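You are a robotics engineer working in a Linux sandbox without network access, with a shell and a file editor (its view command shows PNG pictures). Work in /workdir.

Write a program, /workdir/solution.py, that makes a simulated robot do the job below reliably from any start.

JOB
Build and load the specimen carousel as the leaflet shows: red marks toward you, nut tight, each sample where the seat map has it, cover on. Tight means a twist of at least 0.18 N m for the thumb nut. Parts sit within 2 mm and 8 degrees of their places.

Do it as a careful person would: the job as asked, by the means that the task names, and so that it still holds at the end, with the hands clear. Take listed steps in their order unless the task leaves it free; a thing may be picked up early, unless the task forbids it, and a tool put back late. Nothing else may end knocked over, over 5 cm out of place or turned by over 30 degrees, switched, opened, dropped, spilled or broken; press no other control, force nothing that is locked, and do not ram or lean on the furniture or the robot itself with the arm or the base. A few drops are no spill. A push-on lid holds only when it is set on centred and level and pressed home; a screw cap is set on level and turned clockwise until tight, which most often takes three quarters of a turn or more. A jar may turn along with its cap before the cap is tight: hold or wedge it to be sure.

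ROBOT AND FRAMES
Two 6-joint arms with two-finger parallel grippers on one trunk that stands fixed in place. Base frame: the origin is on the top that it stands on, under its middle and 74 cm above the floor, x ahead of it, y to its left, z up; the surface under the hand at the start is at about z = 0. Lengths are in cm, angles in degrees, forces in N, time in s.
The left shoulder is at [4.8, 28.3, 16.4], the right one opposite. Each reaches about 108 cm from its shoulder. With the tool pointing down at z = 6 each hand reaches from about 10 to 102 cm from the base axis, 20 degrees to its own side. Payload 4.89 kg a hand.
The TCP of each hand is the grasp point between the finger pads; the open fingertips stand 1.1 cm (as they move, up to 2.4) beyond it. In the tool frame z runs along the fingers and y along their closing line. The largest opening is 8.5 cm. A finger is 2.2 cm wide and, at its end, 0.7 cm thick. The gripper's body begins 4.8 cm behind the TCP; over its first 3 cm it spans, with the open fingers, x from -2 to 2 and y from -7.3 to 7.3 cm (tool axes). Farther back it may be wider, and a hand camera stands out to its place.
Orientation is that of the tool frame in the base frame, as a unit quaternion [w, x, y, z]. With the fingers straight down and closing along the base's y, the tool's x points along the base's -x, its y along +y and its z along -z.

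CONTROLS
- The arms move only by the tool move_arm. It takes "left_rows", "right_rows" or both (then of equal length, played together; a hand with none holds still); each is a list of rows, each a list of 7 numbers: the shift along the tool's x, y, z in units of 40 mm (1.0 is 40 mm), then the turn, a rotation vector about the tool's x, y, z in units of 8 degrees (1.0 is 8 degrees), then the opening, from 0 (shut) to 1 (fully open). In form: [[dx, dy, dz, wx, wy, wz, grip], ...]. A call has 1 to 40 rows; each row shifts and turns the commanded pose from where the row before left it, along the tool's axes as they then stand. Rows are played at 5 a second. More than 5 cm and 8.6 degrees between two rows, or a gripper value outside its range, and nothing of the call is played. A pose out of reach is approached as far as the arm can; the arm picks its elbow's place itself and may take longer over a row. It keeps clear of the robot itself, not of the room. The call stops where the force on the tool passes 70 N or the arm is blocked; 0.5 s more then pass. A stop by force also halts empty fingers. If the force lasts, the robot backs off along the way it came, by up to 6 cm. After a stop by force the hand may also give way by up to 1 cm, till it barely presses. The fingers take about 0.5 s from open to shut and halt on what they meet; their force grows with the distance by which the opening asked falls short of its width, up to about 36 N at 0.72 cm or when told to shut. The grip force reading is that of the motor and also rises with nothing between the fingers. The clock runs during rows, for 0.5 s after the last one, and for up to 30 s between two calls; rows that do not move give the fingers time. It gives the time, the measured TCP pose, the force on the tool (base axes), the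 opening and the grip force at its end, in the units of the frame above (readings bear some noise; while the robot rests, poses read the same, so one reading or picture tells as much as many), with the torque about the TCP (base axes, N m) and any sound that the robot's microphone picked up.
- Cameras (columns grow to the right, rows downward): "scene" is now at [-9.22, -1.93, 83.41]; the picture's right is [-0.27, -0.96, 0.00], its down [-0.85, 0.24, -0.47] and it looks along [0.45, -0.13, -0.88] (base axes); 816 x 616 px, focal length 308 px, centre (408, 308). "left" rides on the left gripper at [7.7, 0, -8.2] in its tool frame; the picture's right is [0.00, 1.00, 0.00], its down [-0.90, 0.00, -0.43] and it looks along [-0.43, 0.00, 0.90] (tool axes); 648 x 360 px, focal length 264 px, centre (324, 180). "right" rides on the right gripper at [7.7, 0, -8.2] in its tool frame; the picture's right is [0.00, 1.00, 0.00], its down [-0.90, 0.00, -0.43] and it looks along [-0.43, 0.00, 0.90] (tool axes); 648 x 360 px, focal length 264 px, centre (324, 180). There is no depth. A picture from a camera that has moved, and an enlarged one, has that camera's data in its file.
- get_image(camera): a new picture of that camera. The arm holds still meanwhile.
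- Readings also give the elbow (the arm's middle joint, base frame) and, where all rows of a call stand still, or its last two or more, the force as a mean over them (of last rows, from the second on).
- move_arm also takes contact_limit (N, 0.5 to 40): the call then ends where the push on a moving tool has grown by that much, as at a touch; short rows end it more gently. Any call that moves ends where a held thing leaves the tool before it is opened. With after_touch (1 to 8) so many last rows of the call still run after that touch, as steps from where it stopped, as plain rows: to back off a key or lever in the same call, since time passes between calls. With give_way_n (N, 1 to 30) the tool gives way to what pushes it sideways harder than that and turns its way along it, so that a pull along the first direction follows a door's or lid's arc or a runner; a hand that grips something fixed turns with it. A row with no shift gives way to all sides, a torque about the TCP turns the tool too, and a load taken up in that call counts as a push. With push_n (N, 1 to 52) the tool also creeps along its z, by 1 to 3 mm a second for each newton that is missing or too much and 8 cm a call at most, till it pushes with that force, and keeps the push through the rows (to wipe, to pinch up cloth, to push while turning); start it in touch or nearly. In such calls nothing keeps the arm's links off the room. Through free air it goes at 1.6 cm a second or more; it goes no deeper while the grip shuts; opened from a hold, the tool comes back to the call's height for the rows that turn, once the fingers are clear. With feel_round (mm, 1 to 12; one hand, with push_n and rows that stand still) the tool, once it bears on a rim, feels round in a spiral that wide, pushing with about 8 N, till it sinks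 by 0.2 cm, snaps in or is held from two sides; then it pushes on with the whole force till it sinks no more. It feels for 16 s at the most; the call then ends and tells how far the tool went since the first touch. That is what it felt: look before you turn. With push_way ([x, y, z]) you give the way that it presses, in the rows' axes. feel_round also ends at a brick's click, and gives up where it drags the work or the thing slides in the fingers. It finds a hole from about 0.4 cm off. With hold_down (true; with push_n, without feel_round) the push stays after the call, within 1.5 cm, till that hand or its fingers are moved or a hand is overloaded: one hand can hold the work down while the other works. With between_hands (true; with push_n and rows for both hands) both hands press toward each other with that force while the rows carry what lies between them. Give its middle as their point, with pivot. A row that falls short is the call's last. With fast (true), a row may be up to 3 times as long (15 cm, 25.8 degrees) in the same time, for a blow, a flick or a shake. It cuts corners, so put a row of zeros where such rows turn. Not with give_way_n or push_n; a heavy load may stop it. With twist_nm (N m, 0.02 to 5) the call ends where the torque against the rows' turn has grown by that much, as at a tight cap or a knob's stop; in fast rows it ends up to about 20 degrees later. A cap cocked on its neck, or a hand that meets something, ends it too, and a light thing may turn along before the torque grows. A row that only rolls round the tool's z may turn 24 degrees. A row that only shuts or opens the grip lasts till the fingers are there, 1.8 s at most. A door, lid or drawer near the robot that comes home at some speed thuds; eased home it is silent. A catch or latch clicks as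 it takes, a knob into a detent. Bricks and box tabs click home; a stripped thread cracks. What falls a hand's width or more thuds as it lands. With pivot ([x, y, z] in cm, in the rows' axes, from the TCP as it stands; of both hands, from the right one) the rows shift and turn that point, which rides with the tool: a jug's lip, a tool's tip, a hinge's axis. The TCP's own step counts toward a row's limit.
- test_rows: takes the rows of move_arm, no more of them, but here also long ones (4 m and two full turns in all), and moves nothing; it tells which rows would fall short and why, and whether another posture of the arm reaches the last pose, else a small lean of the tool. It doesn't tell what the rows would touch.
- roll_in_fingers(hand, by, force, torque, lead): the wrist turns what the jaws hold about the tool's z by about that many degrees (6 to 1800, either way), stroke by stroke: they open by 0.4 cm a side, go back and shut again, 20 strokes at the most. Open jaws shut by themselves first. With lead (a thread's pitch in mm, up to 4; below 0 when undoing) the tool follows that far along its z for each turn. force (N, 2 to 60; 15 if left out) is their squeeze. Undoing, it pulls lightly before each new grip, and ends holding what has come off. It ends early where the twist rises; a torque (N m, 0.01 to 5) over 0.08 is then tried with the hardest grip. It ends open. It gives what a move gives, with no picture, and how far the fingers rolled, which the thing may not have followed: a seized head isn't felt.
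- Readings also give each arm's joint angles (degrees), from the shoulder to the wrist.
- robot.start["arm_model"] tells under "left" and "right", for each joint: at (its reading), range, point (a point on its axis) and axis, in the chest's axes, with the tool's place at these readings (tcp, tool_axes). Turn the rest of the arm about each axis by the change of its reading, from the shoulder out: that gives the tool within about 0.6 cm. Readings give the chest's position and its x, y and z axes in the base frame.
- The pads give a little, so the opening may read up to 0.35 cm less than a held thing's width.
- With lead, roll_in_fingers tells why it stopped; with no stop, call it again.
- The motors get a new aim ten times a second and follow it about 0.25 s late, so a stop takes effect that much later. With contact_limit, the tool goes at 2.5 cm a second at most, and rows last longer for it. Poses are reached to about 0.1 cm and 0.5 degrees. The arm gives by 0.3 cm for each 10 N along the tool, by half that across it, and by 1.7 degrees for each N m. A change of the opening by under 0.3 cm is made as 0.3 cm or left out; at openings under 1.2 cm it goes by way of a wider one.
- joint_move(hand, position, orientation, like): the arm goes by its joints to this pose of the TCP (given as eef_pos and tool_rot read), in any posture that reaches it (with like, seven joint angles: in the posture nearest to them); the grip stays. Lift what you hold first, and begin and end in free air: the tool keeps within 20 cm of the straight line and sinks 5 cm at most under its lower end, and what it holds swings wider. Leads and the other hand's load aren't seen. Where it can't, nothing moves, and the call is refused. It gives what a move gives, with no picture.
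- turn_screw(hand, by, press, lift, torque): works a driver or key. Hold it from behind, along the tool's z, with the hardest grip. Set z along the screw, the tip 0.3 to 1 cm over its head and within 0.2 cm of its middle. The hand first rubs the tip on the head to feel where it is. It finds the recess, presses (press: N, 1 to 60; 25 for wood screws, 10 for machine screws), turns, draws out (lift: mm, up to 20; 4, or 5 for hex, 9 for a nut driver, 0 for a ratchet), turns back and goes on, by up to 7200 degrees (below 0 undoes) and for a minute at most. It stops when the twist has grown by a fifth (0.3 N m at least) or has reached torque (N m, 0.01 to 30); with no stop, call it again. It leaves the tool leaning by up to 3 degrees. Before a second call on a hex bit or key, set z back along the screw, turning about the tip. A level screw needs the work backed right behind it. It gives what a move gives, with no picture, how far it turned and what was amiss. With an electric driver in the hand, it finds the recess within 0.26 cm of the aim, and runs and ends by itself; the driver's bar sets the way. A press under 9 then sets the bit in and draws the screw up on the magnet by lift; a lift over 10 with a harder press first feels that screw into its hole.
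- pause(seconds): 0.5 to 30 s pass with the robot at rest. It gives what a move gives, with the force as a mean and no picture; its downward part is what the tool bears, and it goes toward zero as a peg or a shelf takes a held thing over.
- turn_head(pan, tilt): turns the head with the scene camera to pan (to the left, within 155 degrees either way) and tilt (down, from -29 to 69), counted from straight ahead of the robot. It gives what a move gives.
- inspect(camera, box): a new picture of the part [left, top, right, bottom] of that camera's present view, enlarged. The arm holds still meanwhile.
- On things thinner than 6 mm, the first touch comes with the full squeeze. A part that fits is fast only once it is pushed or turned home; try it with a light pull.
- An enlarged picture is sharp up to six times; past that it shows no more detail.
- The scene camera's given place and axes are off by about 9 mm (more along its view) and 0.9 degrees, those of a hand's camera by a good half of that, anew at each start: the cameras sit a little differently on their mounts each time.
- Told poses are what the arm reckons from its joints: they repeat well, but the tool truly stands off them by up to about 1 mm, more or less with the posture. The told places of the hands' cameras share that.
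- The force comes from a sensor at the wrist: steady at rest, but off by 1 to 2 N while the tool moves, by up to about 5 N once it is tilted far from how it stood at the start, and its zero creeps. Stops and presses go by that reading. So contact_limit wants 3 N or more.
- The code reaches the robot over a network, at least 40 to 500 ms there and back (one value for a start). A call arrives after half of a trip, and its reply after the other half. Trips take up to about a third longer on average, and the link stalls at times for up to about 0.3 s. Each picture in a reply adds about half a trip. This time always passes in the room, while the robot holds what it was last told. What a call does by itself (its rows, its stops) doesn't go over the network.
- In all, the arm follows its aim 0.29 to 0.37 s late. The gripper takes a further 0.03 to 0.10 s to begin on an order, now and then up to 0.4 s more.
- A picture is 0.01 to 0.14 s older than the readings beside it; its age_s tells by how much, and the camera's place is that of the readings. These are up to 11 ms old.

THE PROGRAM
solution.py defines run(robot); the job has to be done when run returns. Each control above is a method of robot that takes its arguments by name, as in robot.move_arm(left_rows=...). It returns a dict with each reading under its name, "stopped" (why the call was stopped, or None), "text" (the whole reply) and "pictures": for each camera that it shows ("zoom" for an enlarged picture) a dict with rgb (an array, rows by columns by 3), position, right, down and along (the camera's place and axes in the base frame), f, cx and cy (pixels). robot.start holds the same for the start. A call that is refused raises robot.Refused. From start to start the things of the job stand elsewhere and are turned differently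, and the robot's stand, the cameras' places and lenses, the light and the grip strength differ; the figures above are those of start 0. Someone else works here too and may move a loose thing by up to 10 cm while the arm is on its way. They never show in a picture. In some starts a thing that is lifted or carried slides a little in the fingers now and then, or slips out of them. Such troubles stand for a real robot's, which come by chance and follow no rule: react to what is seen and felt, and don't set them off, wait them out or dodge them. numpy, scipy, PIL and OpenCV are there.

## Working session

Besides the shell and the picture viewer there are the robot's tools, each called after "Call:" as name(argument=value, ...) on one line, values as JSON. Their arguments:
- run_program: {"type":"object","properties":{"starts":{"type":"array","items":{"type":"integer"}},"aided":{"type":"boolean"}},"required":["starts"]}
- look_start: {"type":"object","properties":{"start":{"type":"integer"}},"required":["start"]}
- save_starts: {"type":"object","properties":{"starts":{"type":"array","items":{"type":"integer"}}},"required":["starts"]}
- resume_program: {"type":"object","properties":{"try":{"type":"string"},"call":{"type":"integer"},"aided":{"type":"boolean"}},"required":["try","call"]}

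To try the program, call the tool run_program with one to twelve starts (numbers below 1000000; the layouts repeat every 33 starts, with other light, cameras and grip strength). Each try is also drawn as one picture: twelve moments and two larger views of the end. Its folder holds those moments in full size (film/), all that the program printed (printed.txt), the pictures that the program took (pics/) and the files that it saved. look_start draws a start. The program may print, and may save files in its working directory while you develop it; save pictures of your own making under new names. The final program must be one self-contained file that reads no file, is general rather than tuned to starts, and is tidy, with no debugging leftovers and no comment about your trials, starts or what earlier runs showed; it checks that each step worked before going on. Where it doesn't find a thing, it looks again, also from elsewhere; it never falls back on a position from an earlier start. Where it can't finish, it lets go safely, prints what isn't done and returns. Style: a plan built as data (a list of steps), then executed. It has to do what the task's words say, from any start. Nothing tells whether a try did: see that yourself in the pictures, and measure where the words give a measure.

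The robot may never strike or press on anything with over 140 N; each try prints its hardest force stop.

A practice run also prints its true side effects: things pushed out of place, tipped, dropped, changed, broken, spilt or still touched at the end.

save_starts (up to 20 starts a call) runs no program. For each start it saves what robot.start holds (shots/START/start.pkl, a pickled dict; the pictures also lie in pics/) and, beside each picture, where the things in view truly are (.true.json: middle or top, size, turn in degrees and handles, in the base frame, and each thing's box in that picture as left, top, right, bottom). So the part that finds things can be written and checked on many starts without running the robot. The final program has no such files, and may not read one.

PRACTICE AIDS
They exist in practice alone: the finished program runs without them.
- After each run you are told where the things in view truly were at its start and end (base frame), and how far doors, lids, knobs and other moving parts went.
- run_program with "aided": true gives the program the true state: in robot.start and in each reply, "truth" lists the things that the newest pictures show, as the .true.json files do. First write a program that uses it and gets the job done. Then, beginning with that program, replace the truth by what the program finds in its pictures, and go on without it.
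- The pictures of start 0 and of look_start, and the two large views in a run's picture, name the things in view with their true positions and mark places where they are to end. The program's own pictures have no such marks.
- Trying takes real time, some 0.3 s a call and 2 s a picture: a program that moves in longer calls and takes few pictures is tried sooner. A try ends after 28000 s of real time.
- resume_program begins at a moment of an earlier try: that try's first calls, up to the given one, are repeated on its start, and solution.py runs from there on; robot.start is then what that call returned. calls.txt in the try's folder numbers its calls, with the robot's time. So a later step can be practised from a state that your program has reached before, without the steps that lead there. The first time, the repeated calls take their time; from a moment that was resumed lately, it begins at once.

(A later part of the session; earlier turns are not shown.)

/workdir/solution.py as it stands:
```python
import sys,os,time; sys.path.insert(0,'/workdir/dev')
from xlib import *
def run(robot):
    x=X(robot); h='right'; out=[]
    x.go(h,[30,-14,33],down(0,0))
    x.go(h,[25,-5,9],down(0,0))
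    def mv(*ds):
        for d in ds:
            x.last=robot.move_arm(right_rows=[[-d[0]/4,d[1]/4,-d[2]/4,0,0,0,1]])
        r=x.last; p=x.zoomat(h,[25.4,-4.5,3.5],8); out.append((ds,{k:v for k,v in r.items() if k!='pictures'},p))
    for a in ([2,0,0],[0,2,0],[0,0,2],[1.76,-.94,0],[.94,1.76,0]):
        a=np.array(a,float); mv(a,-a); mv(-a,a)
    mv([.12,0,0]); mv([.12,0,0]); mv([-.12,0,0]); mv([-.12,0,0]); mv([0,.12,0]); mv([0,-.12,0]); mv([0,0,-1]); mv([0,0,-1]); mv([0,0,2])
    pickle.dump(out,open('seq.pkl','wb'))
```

```bash
cd /workdir; ls -la . src dev; cat src/00_head.py src/10_geom.py
```

```text
.:
total 40
drwxr-xr-x  8 agent agent 4096 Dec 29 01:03 .
drwxr-xr-x 22 root  root  4096 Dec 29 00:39 ..
drwxr-xr-x  3 agent agent 4096 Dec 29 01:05 dev
drwxr-xr-x  2 agent agent 4096 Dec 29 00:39 pics
drwxr-xr-x 10 agent agent 4096 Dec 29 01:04 runs
drwxr-xr-x 42 agent agent 4096 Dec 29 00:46 shots
-rw-r--r--  1 agent agent  716 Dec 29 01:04 solution.py
drwxr-xr-x  2 agent agent 4096 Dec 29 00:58 src
drwxr-xr-x  3 agent agent 4096 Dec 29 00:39 start0

dev:
total 68
drwxr-xr-x 3 agent agent  4096 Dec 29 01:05 .
drwxr-xr-x 8 agent agent  4096 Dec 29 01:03 ..
drwxr-xr-x 2 agent agent  4096 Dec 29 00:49 __pycache__
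-rw-r--r-- 1 agent agent   275 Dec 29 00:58 build.py
-rw-r--r-- 1 agent agent  2557 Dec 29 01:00 bundle.py
-rw-r--r-- 1 agent agent  1467 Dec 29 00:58 dbg.py
-rw-r--r-- 1 agent agent  1138 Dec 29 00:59 m1.py
-rw-r--r-- 1 agent agent  5502 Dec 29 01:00 m2.py
-rw-r--r-- 1 agent agent   780 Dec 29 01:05 m3.py
-rw-r--r-- 1 agent agent  1894 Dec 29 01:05 m4.py
-rwxr-xr-x 1 agent agent   747 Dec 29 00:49 mont.py
-rw-r--r-- 1 agent agent 14210 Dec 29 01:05 sol.py
-rw-r--r-- 1 agent agent  3065 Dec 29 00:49 xlib.py

src:
total 32
drwxr-xr-x 2 agent agent 4096 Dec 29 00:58 .
drwxr-xr-x 8 agent agent 4096 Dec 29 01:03 ..
-rw-r--r-- 1 agent agent  135 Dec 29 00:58 00_head.py
-rw-r--r-- 1 agent agent 5735 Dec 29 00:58 10_geom.py
-rw-r--r-- 1 agent agent 8336 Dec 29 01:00 30_view.py
"""Builds and loads the specimen carousel."""

import math

import cv2
import numpy as np
from scipy.spatial.transform import Rotation
# ---------------------------------------------------------------- geometry
# Lengths are in cm and angles in degrees. A pose is a 4 x 4 matrix.

UP = np.array([0.0, 0.0, 1.0])


def unit(v):
    v = np.asarray(v, float)
    return v / np.maximum(np.linalg.norm(v, axis=-1, keepdims=True), 1e-12)


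def wrap(angle, period=360.0):
    return (angle + period / 2) % period - period / 2


def heading(v):
    return math.degrees(math.atan2(v[1], v[0]))


def bearing(angle):
    return np.array([math.cos(math.radians(angle)), math.sin(math.radians(angle)), 0.0])


def turn(axis, angle=1.0):
    """Rotation matrix for the rotation vector axis * angle."""
    return cv2.Rodrigues(np.radians(np.asarray(axis, float) * angle))[0]


def turn_vector(rotation):
    return np.degrees(Rotation.from_matrix(rotation).as_rotvec())


def pose_of(point=(0, 0, 0), rotation=None):
    pose = np.eye(4)
    pose[:3, 3] = point
    if rotation is not None:
        pose[:3, :3] = rotation
    return pose


def upright(point, yaw=0.0):
    return pose_of(point, turn(UP, yaw))


def inverse(pose):
    return pose_of(-pose[:3, :3].T @ pose[:3, 3], pose[:3, :3].T)


def place(pose, points):
    return np.asarray(points, float) @ pose[:3, :3].T + pose[:3, 3]


def shifted(pose, by):
    return pose_of(pose[:3, 3] + by, pose[:3, :3])


def lifted(pose, by):
    return shifted(pose, UP * by)


def swung(pose, about, rotation):
    """The pose turned about a point."""
    return pose_of(about + rotation @ (pose[:3, 3] - about), rotation @ pose[:3, :3])


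def yaw_of(pose):
    return heading(pose[:3, 0])


def tilt_of(pose):
    return math.degrees(math.acos(np.clip(pose[2, 2], -1, 1)))


def gap(a, b):
    return float(np.linalg.norm(np.asarray(a)[:2] - np.asarray(b)[:2]))


def circle(radius, count, at=(0, 0)):
    angles = np.arange(count) * 2 * np.pi / count
    return np.c_[np.cos(angles), np.sin(angles)] * radius + at


def rectangle(half_x, half_y, at=(0, 0)):
    return np.array([[1, 1], [-1, 1], [-1, -1], [1, -1]]) * [half_x, half_y] + np.array(at, float)


class Shape:
    """A part as upright convex prisms and the edges that show on them."""

    def __init__(self, spacing):
        self.spacing = spacing
        self.planes, self.corners, self.barrels = [], [], []
        self.points, self.tangents = np.zeros((0, 3)), np.zeros((0, 3))

    def line(self, start, end):
        start, end = np.array(start, float), np.array(end, float)
        count = max(2, int(np.linalg.norm(end - start) / self.spacing))
        along = np.linspace(0.08, 0.92, count)[:, None]
        self.points = np.vstack([self.points, start + along * (end - start)])
        self.tangents = np.vstack([self.tangents, np.tile(unit(end - start), (count, 1))])
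        return self

    def outline(self, corners, z):
        for a, b in zip(corners, np.roll(corners, -1, 0)):
            self.line([*a, z], [*b, z])
        return self

    def ring(self, radius, z, at=(0, 0)):
        count = max(14, int(2 * np.pi * radius / self.spacing))
        spokes = circle(1, count)
        self.points = np.vstack([self.points, np.c_[spokes * radius + at, np.full(count, z)]])
        self.tangents = np.vstack([self.tangents, np.c_[-spokes[:, 1], spokes[:, 0], np.zeros(count)]])
        return self

    def solid(self, corners, low, high):
        sides = np.roll(corners, -1, 0) - corners
        normals = unit(np.c_[sides[:, 1], -sides[:, 0], np.zeros(len(sides))])
        offsets = np.sum(normals[:, :2] * corners, 1)
        self.planes.append(np.vstack([np.c_[normals, offsets], [0, 0, 1, high], [0, 0, -1, -low]]))
        self.corners.append(np.vstack([np.c_[corners, np.full(len(corners), z)] for z in (low, high)]))
        return self

    def prism(self, corners, low, high, foot=True):
        self.solid(corners, low, high).outline(corners, high)
        if foot:
            self.outline(corners, low)
        for corner in corners:
            self.line([*corner, low], [*corner, high])
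        return self

    def barrel(self, radius, low, high, at=(0, 0), foot=True, top=True):
        self.solid(circle(radius, 24 if radius > 0.5 else 12, at), low, high)
        self.barrels.append((np.array(at, float), radius, low, high))
        for z, shown in ((low, foot), (high, top)):
            if shown:
                self.ring(radius, z, at)
        return self

    def edges(self, eye):
        """Edge points and their directions, with the outlines of round parts as seen from eye."""
        points, tangents = [self.points], [self.tangents]
        for at, radius, low, high in self.barrels:
            count = int((high - low) / self.spacing)
            half = math.degrees(math.acos(min(1.0, radius / max(gap(eye, at), 1e-6))))
            for side in (-half, half) if count and half > 30 else ():
                foot = np.r_[at, 0] + radius * bearing(heading(eye[:2] - at) + side)
                points.append(foot + np.outer(low + (np.arange(count) + 0.5) / count * (high - low), UP))
                tangents.append(np.tile(UP, (count, 1)))
        return np.vstack(points), np.vstack(tangents)

    def hides(self, points, eye, grown=-0.012):
        """Which of the points the solids hide from eye, all in the shape's own frame."""
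        hidden = np.zeros(len(points), bool)
        for planes in self.planes:
            depth = planes[:, 3] + grown - points @ planes[:, :3].T
            rate = (eye - points) @ planes[:, :3].T
            crossing = depth / np.where(np.abs(rate) < 1e-9, 1e-9, rate)
            enters = np.where(rate < 0, crossing, 0).max(1)
            leaves = np.where(rate >= 0, crossing, 1).min(1)
            hidden |= np.maximum(enters, 0) < np.minimum(leaves, 1)
        return hidden
```

```bash
cd /workdir; cat src/30_view.py; cat dev/build.py dev/dbg.py dev/xlib.py
```

```text
# ---------------------------------------------------------------- fitting shapes to pictures

class View:
    """A picture with its pinhole camera. The mount corrects the camera's told pose."""

    def __init__(self, picture, mount=None, blockers=()):
        self.rgb = np.asarray(picture["rgb"], np.float32)
        axes = np.array([picture["right"], picture["down"], picture["along"]], float).T
        self.told = pose_of(picture["position"], Rotation.from_matrix(axes).as_matrix())
        self.mount = np.eye(4) if mount is None else mount
        self.f = float(picture["f"])
        self.centre = np.array([picture["cx"], picture["cy"]], float) - 0.5
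        self.size = np.array(self.rgb.shape[1::-1])
        self.blockers = list(blockers)
        self.blurs = {}

    @property
    def pose(self):
        return self.told @ self.mount

    @property
    def eye(self):
        return self.pose[:3, 3]

    def project(self, points):
        local = place(inverse(self.pose), points)
        return self.centre + self.f * local[..., :2] / np.maximum(local[..., 2:], 1e-3)

    def scale(self, point):
        """Pixels to a cm at that point."""
        return self.f / max(place(inverse(self.pose), point)[2], 1e-3)

    def on_level(self, pixels, z):
        flat = (np.asarray(pixels, float) - self.centre) / self.f
        rays = np.concatenate([flat, np.ones_like(flat[..., :1])], -1) @ self.pose[:3, :3].T
        return self.eye + rays * (z - self.eye[2]) / np.minimum(rays[..., 2:], -1e-3)

    def shows(self, points, margin=2.0):
        """Which points lie in the picture and behind none of the known blockers."""
        points = np.atleast_2d(points)
        pixels = self.project(points)
        clear = np.all((pixels >= margin) & (pixels <= self.size - 1 - margin), 1)
        for shape, pose in self.blockers:
            back = inverse(pose)
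            clear[clear] = ~shape.hides(place(back, points[clear]), place(back, self.eye), 0.04)
        return clear

    def read(self, pixels, blur=0.7):
        """Colours at pixel positions, given as an array of rows by columns by 2."""
        level = max(0, round(2 * math.log2(blur / 0.7)))
        if level not in self.blurs:
            self.blurs[level] = cv2.GaussianBlur(self.rgb, (0, 0), 0.7 * 2 ** (level / 2))
        return cv2.remap(self.blurs[level], pixels.astype(np.float32), None, cv2.INTER_LINEAR,
                         borderMode=cv2.BORDER_REPLICATE)

    def colours(self, points, blur=0.7):
        return self.read(self.project(points)[None], blur)[0]

    def visible_edges(self, shape, pose):
        eye = place(inverse(pose), self.eye)
        points, tangents = shape.edges(eye)
        seen = ~shape.hides(points, eye)
        points, tangents = place(pose, points[seen]), tangents[seen] @ pose[:3, :3].T
        seen = self.shows(points) if len(points) else np.zeros(0, bool)
        return points[seen], tangents[seen]

    def match(self, points, tangents, reach):
        """For each edge point: its normal in the picture, the way to the nearest clear edge, and that edge's strength."""
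        pixels = self.project(points)
        along = unit(self.project(points + 0.01 * tangents) - pixels)
        normals = along[:, ::-1] * [1, -1]
        step = max(0.5, reach / 10)
        offsets = np.arange(-12, 13) * step
        across = pixels[:, None] + normals[:, None] * offsets[:, None]
        profile = sum(self.read(across + along[:, None] * side * max(1.0, step), 0.8 * step)
                      for side in (-1.5, 0, 1.5)) / 3
        profile = profile * 8 / np.sqrt(profile.mean(1, keepdims=True) + 4)
        slope = np.linalg.norm(profile[:, 2:] - profile[:, :-2], axis=2) / min(2 * step, 2.0)
        before, here, after = slope[:, :-2], slope[:, 1:-1], slope[:, 2:]
        merit = np.where((here >= before) & (here > after), np.sqrt(here), 0)
        merit = merit * np.exp(-0.5 * (offsets[2:-2] / (0.6 * reach)) ** 2)
        rows, best = np.arange(len(points)), merit.argmax(1)
        before, here, after = before[rows, best], here[rows, best], after[rows, best]
        fraction = np.clip(0.5 * (before - after) / np.minimum(before - 2 * here + after, -1e-6), -1, 1)
        strength = np.where(merit[rows, best] > 0, here ** 2 / (here ** 2 + 16), 0)
        return normals, offsets[2:-2][best] + fraction * step, strength

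    def slopes(self, points, normals):
        """How far each edge point moves along its normal in the picture for a shift of the point."""
        local = place(inverse(self.pose), points)
        inward = -np.sum(normals * local[:, :2], 1) / local[:, 2]
        return (np.c_[normals, inward] * (self.f / local[:, 2:])) @ self.pose[:3, :3].T


def edge_terms(view, shape, pose, reach):
    """Weighted least-squares rows that pull the shape's edges onto the picture's."""
    points, tangents = view.visible_edges(shape, pose)
    if len(points) < 5:
        return np.zeros((0, 3)), np.zeros((0, 3)), np.zeros(0)
    pixels = max(2.0, reach * view.scale(pose[:3, 3]))
    normals, offsets, strength = view.match(points, tangents, pixels)
    spread = pixels / 2.5
    weights = np.sqrt(strength) / (1 + (offsets / (1.3 * spread)) ** 2) / spread
    return points, view.slopes(points, normals) * weights[:, None], offsets * weights


def agreement(views, shape, pose, tolerance=0.02):
    """The share of the shape's visible edges that the pictures bear out."""
    marks = [np.zeros(1)]
    for view in views:
        points, tangents = view.visible_edges(shape, pose)
        if len(points) >= 5:
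            pixels = max(1.0, tolerance * view.scale(pose[:3, 3]))
            _, offsets, strength = view.match(points, tangents, 2.5 * pixels)
            marks.append(strength * np.exp(-0.5 * (offsets / pixels) ** 2))
    marks = np.concatenate(marks)
    return float(marks.sum() / max(len(marks), 30))


def fit(views, shape, pose, reach, shift=(1, 1, 0.001), swing=(0.01, 0.01, 30), finest=0.02, axes=None):
    """Moves the pose till the shape's edges lie on the pictures'.

    shift and swing say how far the first pose may be off, along and about the given axes."""
    axes = np.eye(3) if axes is None else axes
    stiffness = 1 / np.r_[shift, np.radians(swing)] ** 2
    moved = np.zeros(6)
    rounds = int(2.5 * math.log2(max(reach / finest, 1.0))) + 3
    for span in np.maximum(reach * 0.5 ** (np.arange(rounds) / 2.5), finest):
        normal, pull = np.diag(stiffness), -stiffness * moved
        for view in views:
            points, slopes, offsets = edge_terms(view, shape, pose, span)
            rows = np.c_[slopes @ axes, np.cross(points - pose[:3, 3], slopes) @ axes]
            normal, pull = normal + rows.T @ rows, pull + rows.T @ offsets
        step = np.linalg.solve(normal, pull)
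        moved += step
        pose = pose_of(pose[:3, 3] + axes @ step[:3], turn(np.degrees(axes @ step[3:])) @ pose[:3, :3])
    return pose


def calibrate(views, marks, reach):
    """Finds the views' common camera mount together with the places of upright, fixed shapes."""
    mount, poses = views[0].mount, [pose for _, pose in marks]
    stiffness = 1 / np.r_[[1.0] * 3, [0.02] * 3, [3.0, 3.0, 0.003, 0.2] * len(marks)] ** 2
    moved = np.zeros(len(stiffness))
    for span in np.maximum(reach * 0.8 ** np.arange(22), 0.03):
        normal, pull = np.diag(stiffness), -stiffness * moved
        for view in views:
            axes = view.pose[:3, :3]
            for index, (shape, _) in enumerate(marks):
                points, slopes, offsets = edge_terms(view, shape, poses[index], span)
                rows = np.zeros((len(points), len(stiffness)))
                rows[:, :6] = -np.c_[slopes @ axes, np.cross(points - view.eye, slopes) @ axes]
                rows[:, 6 + 4 * index:10 + 4 * index] = np.c_[
                    slopes, np.cross(points - poses[index][:3, 3], slopes)[:, 2]]
                normal, pull = normal + rows.T @ rows, pull + rows.T @ offsets
        step = np.linalg.solve(normal, pull)
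        moved += step
        mount = mount @ pose_of(step[:3], turn(np.degrees(step[3:6])))
        poses = [upright(pose[:3, 3] + part[:3], yaw_of(pose) + math.degrees(part[3]))
                 for pose, part in zip(poses, step[6:].reshape(-1, 4))]
        for view in views:
            view.mount = mount
    return mount, poses
import glob,sys
def source(): return '\n\n'.join(open(f).read().rstrip()+'\n' for f in sorted(glob.glob('/workdir/src/*.py')))
if __name__=='__main__':
    s=source(); open('/workdir/dev/sol.py','w').write(s)
    if len(sys.argv)>1: open('/workdir/solution.py','w').write(s)
import sys,json,glob,pickle
sys.path.insert(0,'/workdir/dev')
import build; open('/workdir/dev/sol.py','w').write(build.source())
from sol import *
np.set_printoptions(suppress=True,precision=3,linewidth=170)
def loadpic(f):
    f=f[:-4] if f.endswith('.png') else f
    d=json.load(open(f+'.json')); d['rgb']=cv2.imread(f+'.png')[...,::-1]; return d
def overlay(view,items,crop=None,zoom=1,flip=False):
    im=cv2.resize(view.rgb.astype(np.uint8)[...,::-1],None,fx=zoom,fy=zoom,interpolation=cv2.INTER_CUBIC)
    for shape,pose in items:
        P,T=view.visible_edges(shape,pose)
        for u in (view.project(P)+0.5)*zoom-0.5: cv2.circle(im,tuple(int(round(a*16)) for a in u),8*(1 if zoom<2 else 2),(0,255,0),-1,cv2.LINE_AA,4)
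    if crop is not None:
        P,w,h=crop; u=(view.project(P)*zoom); im=cv2.getRectSubPix(im,(w,h),tuple(map(float,u)))
    return im
def label(im,t):
    im=im.copy(); cv2.putText(im,t,(3,13),0,0.42,(0,0,0),3); cv2.putText(im,t,(3,13),0,0.42,(255,255,0),1); return im
def mont(ims,cols,out='/tmp/m0.png'):
    H=max(i.shape[0] for i in ims); W=max(i.shape[1] for i in ims)
    M=np.zeros((-(-len(ims)//cols)*H,cols*W,3),np.uint8)
    for k,im in enumerate(ims): M[k//cols*H:k//cols*H+im.shape[0],k%cols*W:k%cols*W+im.shape[1]]=im
    cv2.imwrite(out,M)
def truth(s):
    T={}
    for c in ['scene','left','right']:
        for t in json.load(open(f'/workdir/shots/{s}/pics/000_{c}.true.json'))['things']: T[t['name']]=t
    return T
import numpy as np, cv2, json, pickle
from scipy.spatial.transform import Rotation as Rot
def qR(q): return Rot.from_quat([q[1],q[2],q[3],q[0]]).as_matrix()
def Rq(R):
    q=Rot.from_matrix(R).as_quat(); return [q[3],q[0],q[1],q[2]]
def Rz(a): return Rot.from_euler('z',a,degrees=True).as_matrix()
def Ry(a): return Rot.from_euler('y',a,degrees=True).as_matrix()
def Rx(a): return Rot.from_euler('x',a,degrees=True).as_matrix()
DOWN=np.diag([-1.,1,-1])
def down(yaw=0,pitch=0): return Rz(yaw)@Ry(-pitch)@DOWN
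CAM=np.array([7.7,0,-8.2])
class X:
    def __init__(s,robot):
        s.r=robot; s.last=robot.start; s.g={h:min(1,robot.start[h+'_width']/8.5) for h in('left','right')}; s.n=0
    def pose(s,h): return np.array(s.last[h+'_eef_pos'],float),qR(s.last[h+'_tool_rot'])
    def rows(s,h,p1,R1,step=4.0,ang=8.0,g=None):
        p0,R0=s.pose(h); R1=R0 if R1 is None else R1; p1=np.array(p1,float)
        w=Rot.from_matrix(R0.T@R1).as_rotvec()
        n=int(max(1,np.ceil(np.linalg.norm(p1-p0)/step),np.ceil(np.degrees(np.linalg.norm(w))/ang)))
        rows=[]
        for i in range(n):
            R=R0@Rot.from_rotvec(w*i/n).as_matrix()
            rows.append([float(v) for v in list(R.T@(p1-p0)/n/4)+list(np.degrees(w)/n/8)+[s.g[h]]])
        return rows
    def go(s,h,p1,R1=None,step=4.0,ang=8.0,g=None,**k):
        if g is not None: s.g[h]=g
        rows=s.rows(h,p1,R1,step,ang)
        for i in range(0,len(rows),40):
            s.last=s.r.move_arm(**{h+'_rows':rows[i:i+40]},**k)
        p,R=s.pose(h)
        print('go',h,np.round(p1,2),'->',p,'stop',s.last['stopped'],'F',s.last[h+'_wrist_force'],'w',s.last[h+'_width'],'t',s.last['time_s'],s.last[h+'_joint angles'])
        return s.last
    def grip(s,h,g):
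        s.g[h]=g; s.last=s.r.move_arm(**{h+'_rows':[[0,0,0,0,0,0,g]]}); print('grip',s.last[h+'_width'],s.last[h+'_finger_force'])
    def save(s,pic,name):
        cv2.imwrite(name+'.png',pic['rgb'][...,::-1]); json.dump({k:np.asarray(v).tolist() for k,v in pic.items() if k!='rgb'},open(name+'.json','w'))
    def img(s,h,name=None):
        r=s.r.get_image(camera=h); p=r['pictures'][h]
        if name: s.save(p,name)
        s.pic=p
        return p
    def zoom(s,h,box,name=None):
        r=s.r.inspect(camera=h,box=[int(round(b)) for b in box]); p=r['pictures']['zoom']
        if name: s.save(p,name)
        return p
    def zoomat(s,h,P,size,name=None):
        p,R=s.pose(h); c=p+R@CAM
        A=R@np.array([[0,1,0],[-.9022,0,-.4312],[-.4312,0,.9022]]).T
        v=A.T@(np.array(P)-c); u=np.array([324,180])+264.4*v[:2]/v[2]; r=264.4*size/2/v[2]
        r=np.clip(r,30,180); u=np.clip(u,[r*1.8,r],[648-r*1.8,360-r])
        return s.zoom(h,[u[0]-r*1.8,u[1]-r,u[0]+r*1.8,u[1]+r],name)
    def look(s,h,P,dist,yaw=0,pitch=0):
        R=down(yaw,pitch); al=R@np.array([-.4312,0,.9022]); c=np.array(P)-al*dist
        return s.go(h,c-R@CAM,R)
def proj(pic,P):
    v=(np.asarray(P,float)-pic['position'])@np.array([pic['right'],pic['down'],pic['along']]).T
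    return np.array([pic['cx'],pic['cy']])+pic['f']*v[...,:2]/v[...,2:]
```

```bash
cd /workdir; cat dev/m2.py; cat dev/bundle.py
```

```text
from bundle import *
D='/workdir/runs/007_start0/'
mounts=pickle.load(open('/tmp/mounts.pkl','rb'))
def views(n,ks=None):
    out=[]
    for f in sorted(glob.glob(D+n+'_*png')):
        if ks is not None and int(f[-5]) not in ks: continue
        key=f.split('_')[-2]; v=View(loadpic(f),mounts[key]); v.key=key; out.append(v)
    return out
def stand(p):
    s=Shape(0.2).prism(rectangle(p['bx'],p['by']),0,p['bh'],foot=False).prism(rectangle(p['kx'],p['ky']),p['bh'],p['kh'])
    for x in (-1,1):
        for y in (-1,1): s.ring(p['sr'],p['sz'],(x*p['sx'],y*p['sy']))
    s.barrel(p['r1'],p['kh'],p['ph']-p['c'],(p['px'],p['py']),foot=False).barrel(p['r2'],p['kh'],p['ph']-p['c'],(p['px'],-p['py']),foot=False)
    return s.ring(p['t1'],p['ph'],(p['px'],p['py'])).ring(p['t2'],p['ph'],(p['px'],-p['py']))
def shuttle(p):
    s=Shape(0.12).prism(rectangle(p['hx'],p['hy'],(p['ho'],0)),0,p['hh'],foot=False)
    s.ring(p['h1'],p['hh'],(p['hpx'],p['hpy'])).ring(p['h2'],p['hh'],(p['hpx'],-p['hpy']))
    s.barrel(p['pr'],p['hh'],p['pt']-.15,foot=False,top=False).ring(p['ptr'],p['pt'])
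    return s.barrel(p['ir'],p['hh'],p['it']-.15,(p['ix'],0),foot=False,top=False).ring(p['itr'],p['it'],(p['ix'],0))
def turret(p):
    s=Shape(0.2).barrel(p['fr'],0,p['fh'],foot=False).barrel(p['tr'],p['fh'],p['th']).barrel(p['ur'],p['th'],p['uh'])
    for a in circle(p['seat'],10): s.ring(p['seatr'],p['th'],a)
    return s.ring(p['uhole'],p['uh']).ring(p['ihole'],p['th'],(p['tix'],0))
def sleeve(p): return Shape(.08).barrel(p['slr'],0,p['slh'],foot=False).ring(p['slc'],p['slh'])
def nut(p): return Shape(.08).barrel(p['nr'],0,p['nh']-.1,foot=False,top=False).ring(p['ntr'],p['nh']).ring(p['nc'],p['nh'])
def sample(n,name):
    def make(p):
        s=Shape(.07).barrel(p['pin'],0,p['d0'],top=False).barrel(p['dr'],p['d0'],p['d1'])
        return s.prism(circle(p['c'+name],n),p['d1'],p['top']) if n else s.barrel(p['c'+name],p['d1'],p['top'])
    return make
def cover(p): return Shape(.15).barrel(p['kr'],p['ch'],p['kt']-.15).ring(p['ktr'],p['kt']).ring(p['cr'],p['ch']).ring(p['cr'],0)
def block(p):
    s=Shape(.3).prism(rectangle(p['wx'],p['wy']),0,p['wh'],foot=False)
    for x in (-1,1):
        for y in range(-2,3): s.ring(p['whr'],p['wh'],(x*p['whx'],y*p['why']))
    return s
p=dict(bx=4.42,by=6.03,bh=1,kx=2.33,ky=2.97,kh=3.45,sr=.45,sz=1.2,sx=3.5,sy=5.2,r1=.3,r2=.2,ph=4.35,c=.12,px=-.6,py=1.7,t1=.18,t2=.08,
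 hx=2.3,hy=2.7,ho=0,hh=1.5,h1=.34,h2=.24,hpx=-.6,hpy=1.7,pr=.4,pt=5.5,ptr=.3,ir=.2,it=3.8,ix=1.8,itr=.08,
 fr=6.05,fh=.2,tr=5.7,th=.8,ur=1.2,uh=2.0,seat=4.5,seatr=.2,uhole=.43,ihole=.25,tix=1.8,slr=1.08,slh=1.2,slc=.5,nr=1.28,nh=1.2,ntr=1.2,nc=.42,
 pin=.16,d0=.8,d1=1.15,dr=.95,top=2.05,kr=1,ch=3.8,kt=5.4,ktr=.85,cr=6,wx=4.4,wy=11.2,wh=1.6,whr=.2,whx=2.2,why=4.4)
T={n.split()[0]:t for n,t in truth(0).items()}
def tp(n,o=0): return upright(T[n]['centre'][:2]+[0],T[n]['yaw']+o)
items=[dict(name='stand',make=stand,views=views('stand_right',range(4))+views('stand_left') if 0 else [v for i,v in enumerate(views('stand')) if i<9],pose=upright([25.5,-4.5,0])),
 dict(name='shuttle',make=shuttle,views=views('stage'),pose=tp('stage',90)),dict(name='turret',make=turret,views=views('stub'),pose=tp('stub',90)),
 dict(name='sleeve',make=sleeve,views=views('height',range(3)),pose=tp('height')),dict(name='nut',make=nut,views=views('thumb'),pose=tp('thumb')),
 dict(name='cover',make=cover,views=views('dust'),pose=tp('dust')),dict(name='block',make=block,views=views('block'),pose=upright([26.5,17,0]))]
for n,k,ks in [('azurite',5,range(4)),('alumina',0,range(4)),('graphite',0,None),('rhodonite',4,None),('fluorite',6,None),('sulphur',5,(0,1)),('beam',0,(0,1)),('garnet',6,(0,1))]:
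    p['c'+n]=.82 if k else .72; items.append(dict(name=n,make=sample(k,n),views=views(n,ks),pose=tp(n,0 if k==6 else 90)))
for g in items[1:]: g['pose']=fit(g['views'],g['make'](p),g['pose'],0.2)
p.update(whx=2.3,why=4.5,seat=4.4,hh=1.4)
def finger(w,tip):
    def make(p):
        s=Shape(.1); z=tip+p['fz']
        for sg in (-1,1):
            y0=sg*(w/2+p['fy']); y1=sg*(w/2+p['ft']); ys=sg*(w/2+p['fs'])
            s.line([-p['fx'],y0,z-3.5],[-p['fx'],y0,z-.8]) if w>1 else 0
            s.line([-.5,y0,z],[.5,y0,z]) if w>3 else 0
            s.line([p['fcx'],y0,z-p['fcz']],[p['fcx'],y1,z-p['fcz']])
            s.line([p['fx'],y1,z-3.5],[p['fx'],y1,z-.8]).line([p['fx'],ys,z-3.5],[p['fx'],ys,z-.8]).line([p['fx'],ys,z-p['fl']],[p['fx'],y1,z-p['fl']])
        return s
    return make
p.update(fz=0,fy=0,ft=.75,fs=.13,fx=1.1,fcx=.85,fcz=.1,fl=3.75)
NOM=pose_of([7.7,0,-8.185],np.array([[0,1,0],[-.9027,0,-.4302],[-.4302,0,.9027]]).T)
FI=[]
for g,w,tip in [('g100',8.53,1.12),('g70',6.01,1.88),('g50',4.2,2.24),('g35',3.0,2.36),('g25',2.12,2.42),('closed',0,2.42)]:
    v=View(loadpic('/workdir/runs/006_start0/'+g),mounts['right']); v.key='right'
    FI.append(dict(name=g,make=finger(w,tip),views=[v],pose=v.told@inverse(NOM),free=[1e-7]*6,w=.5))
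p=bundle(p,items+FI,mounts,0.15,n=14,fixed='whx why wh pt uh kt fx fcx'.split())
mont([overlay(g['views'][0],[(g['make'](p),g['pose'])],(place(g['pose'],[0,0,0]),900,380),3 if g['name']!='closed' else 1) for g in FI[::2]+FI[-1:]],2,'/tmp/m1.png')

pickle.dump((p,mounts),open('/tmp/dims.pkl','wb'))
ims=[overlay(g['views'][k],[(g['make'](p),g['pose'])]) for g in items[1:7] for k in [1]]
ims+=[overlay(g['views'][-1 if g['name'] in('azurite','alumina') else 1],[(g['make'](p),g['pose'])],(g['pose'][:3,3]+UP,648,360),2) for g in items[7:13]]
mont(ims,3)
from dbg import *
def bundle(p,items,mounts,reach=0.3,fixed=(),free_mount=True,n=16,fine=0.02,quiet=False):
    """items: list of dict(name,make,views,pose,free(6 sigmas)); view.key names its mount; view.rel -> pose is in tool frame"""
    names=[k for k in p if k not in fixed]; p=dict(p); N=len(names); keys=list(mounts); M=N+6*len(keys)+6*len(items)
    class Rec(dict):
        def __getitem__(s,k): s.used.add(k); return dict.__getitem__(s,k)
    for it in range(n):
        span=max(fine,reach*0.75**it); A=np.zeros((M,M)); b=np.zeros(M)
        for gi,g in enumerate(items):
            q=Rec(p); q.used=set(); sh=g['make'](q); pose=g['pose']
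            sd={k:g['make']({**p,nm:p[nm]+1e-5}) for k,nm in enumerate(names) if nm in q.used}
            for v in g['views']:
                v.mount=mounts[v.key]
                eye=place(inverse(pose),v.eye); P,T=sh.edges(eye)
                Pw,Tw=place(pose,P),T@pose[:3,:3].T; ok=~sh.hides(P,eye)&v.shows(Pw)
                if ok.sum()<5: continue
                px=max(2,span*v.scale(pose[:3,3])); nr,off,st=v.match(Pw[ok],Tw[ok],px); sp=px/2.5
                w=np.sqrt(st)/(1+(off/(1.3*sp))**2)/sp*g.get('w',1); S=v.slopes(Pw[ok],nr)*w[:,None]; J=np.zeros((ok.sum(),M))
                for k,s2 in sd.items():
                    P2=s2.edges(eye)[0]
                    if P2.shape==P.shape: J[:,k]=np.sum(S*(((P2-P)/1e-5)[ok]@pose[:3,:3].T),1)
                o=N+6*len(keys)+6*gi; J[:,o:o+3]=S; J[:,o+3:o+6]=np.cross(Pw[ok]-pose[:3,3],S); ax=v.pose[:3,:3]
                o=N+6*keys.index(v.key); J[:,o:o+6]=-np.c_[S@ax,np.cross(Pw[ok]-v.eye,S)@ax]
                A+=J.T@J; b+=J.T@(off*w)
        pr=np.r_[[0.05]*N,([.5]*3+[.01]*3 if free_mount else [1e-7]*6)*len(keys),np.ravel([g.get('free',[1,1,1e-7,1e-7,1e-7,.1]) for g in items])]
        d=np.linalg.solve(A+np.diag(1/pr**2),b)
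        for k,nm in enumerate(names): p[nm]+=d[k]
        for k,key in enumerate(keys):
            e=d[N+6*k:N+6*k+6]; mounts[key]=mounts[key]@pose_of(e[:3],turn(np.degrees(e[3:])))
        for gi,g in enumerate(items):
            o=N+6*len(keys)+6*gi; e=d[o:o+6]; g['pose']=pose_of(g['pose'][:3,3]+e[:3],turn(np.degrees(e[3:]))@g['pose'][:3,:3])
    if quiet: return p
    print(' '.join(f'{k}={x:.3f}' for k,x in p.items() if k in names))
    for k,m in mounts.items(): print(k,m[:3,3],turn_vector(m[:3,:3]))
    for g in items: print(' ',g['name'],g['pose'][:3,3],round(yaw_of(g['pose']),2),round(tilt_of(g['pose']),1),[round(agreement([v],g['make'](p),g['pose']),2) for v in g['views']])
    return p
```

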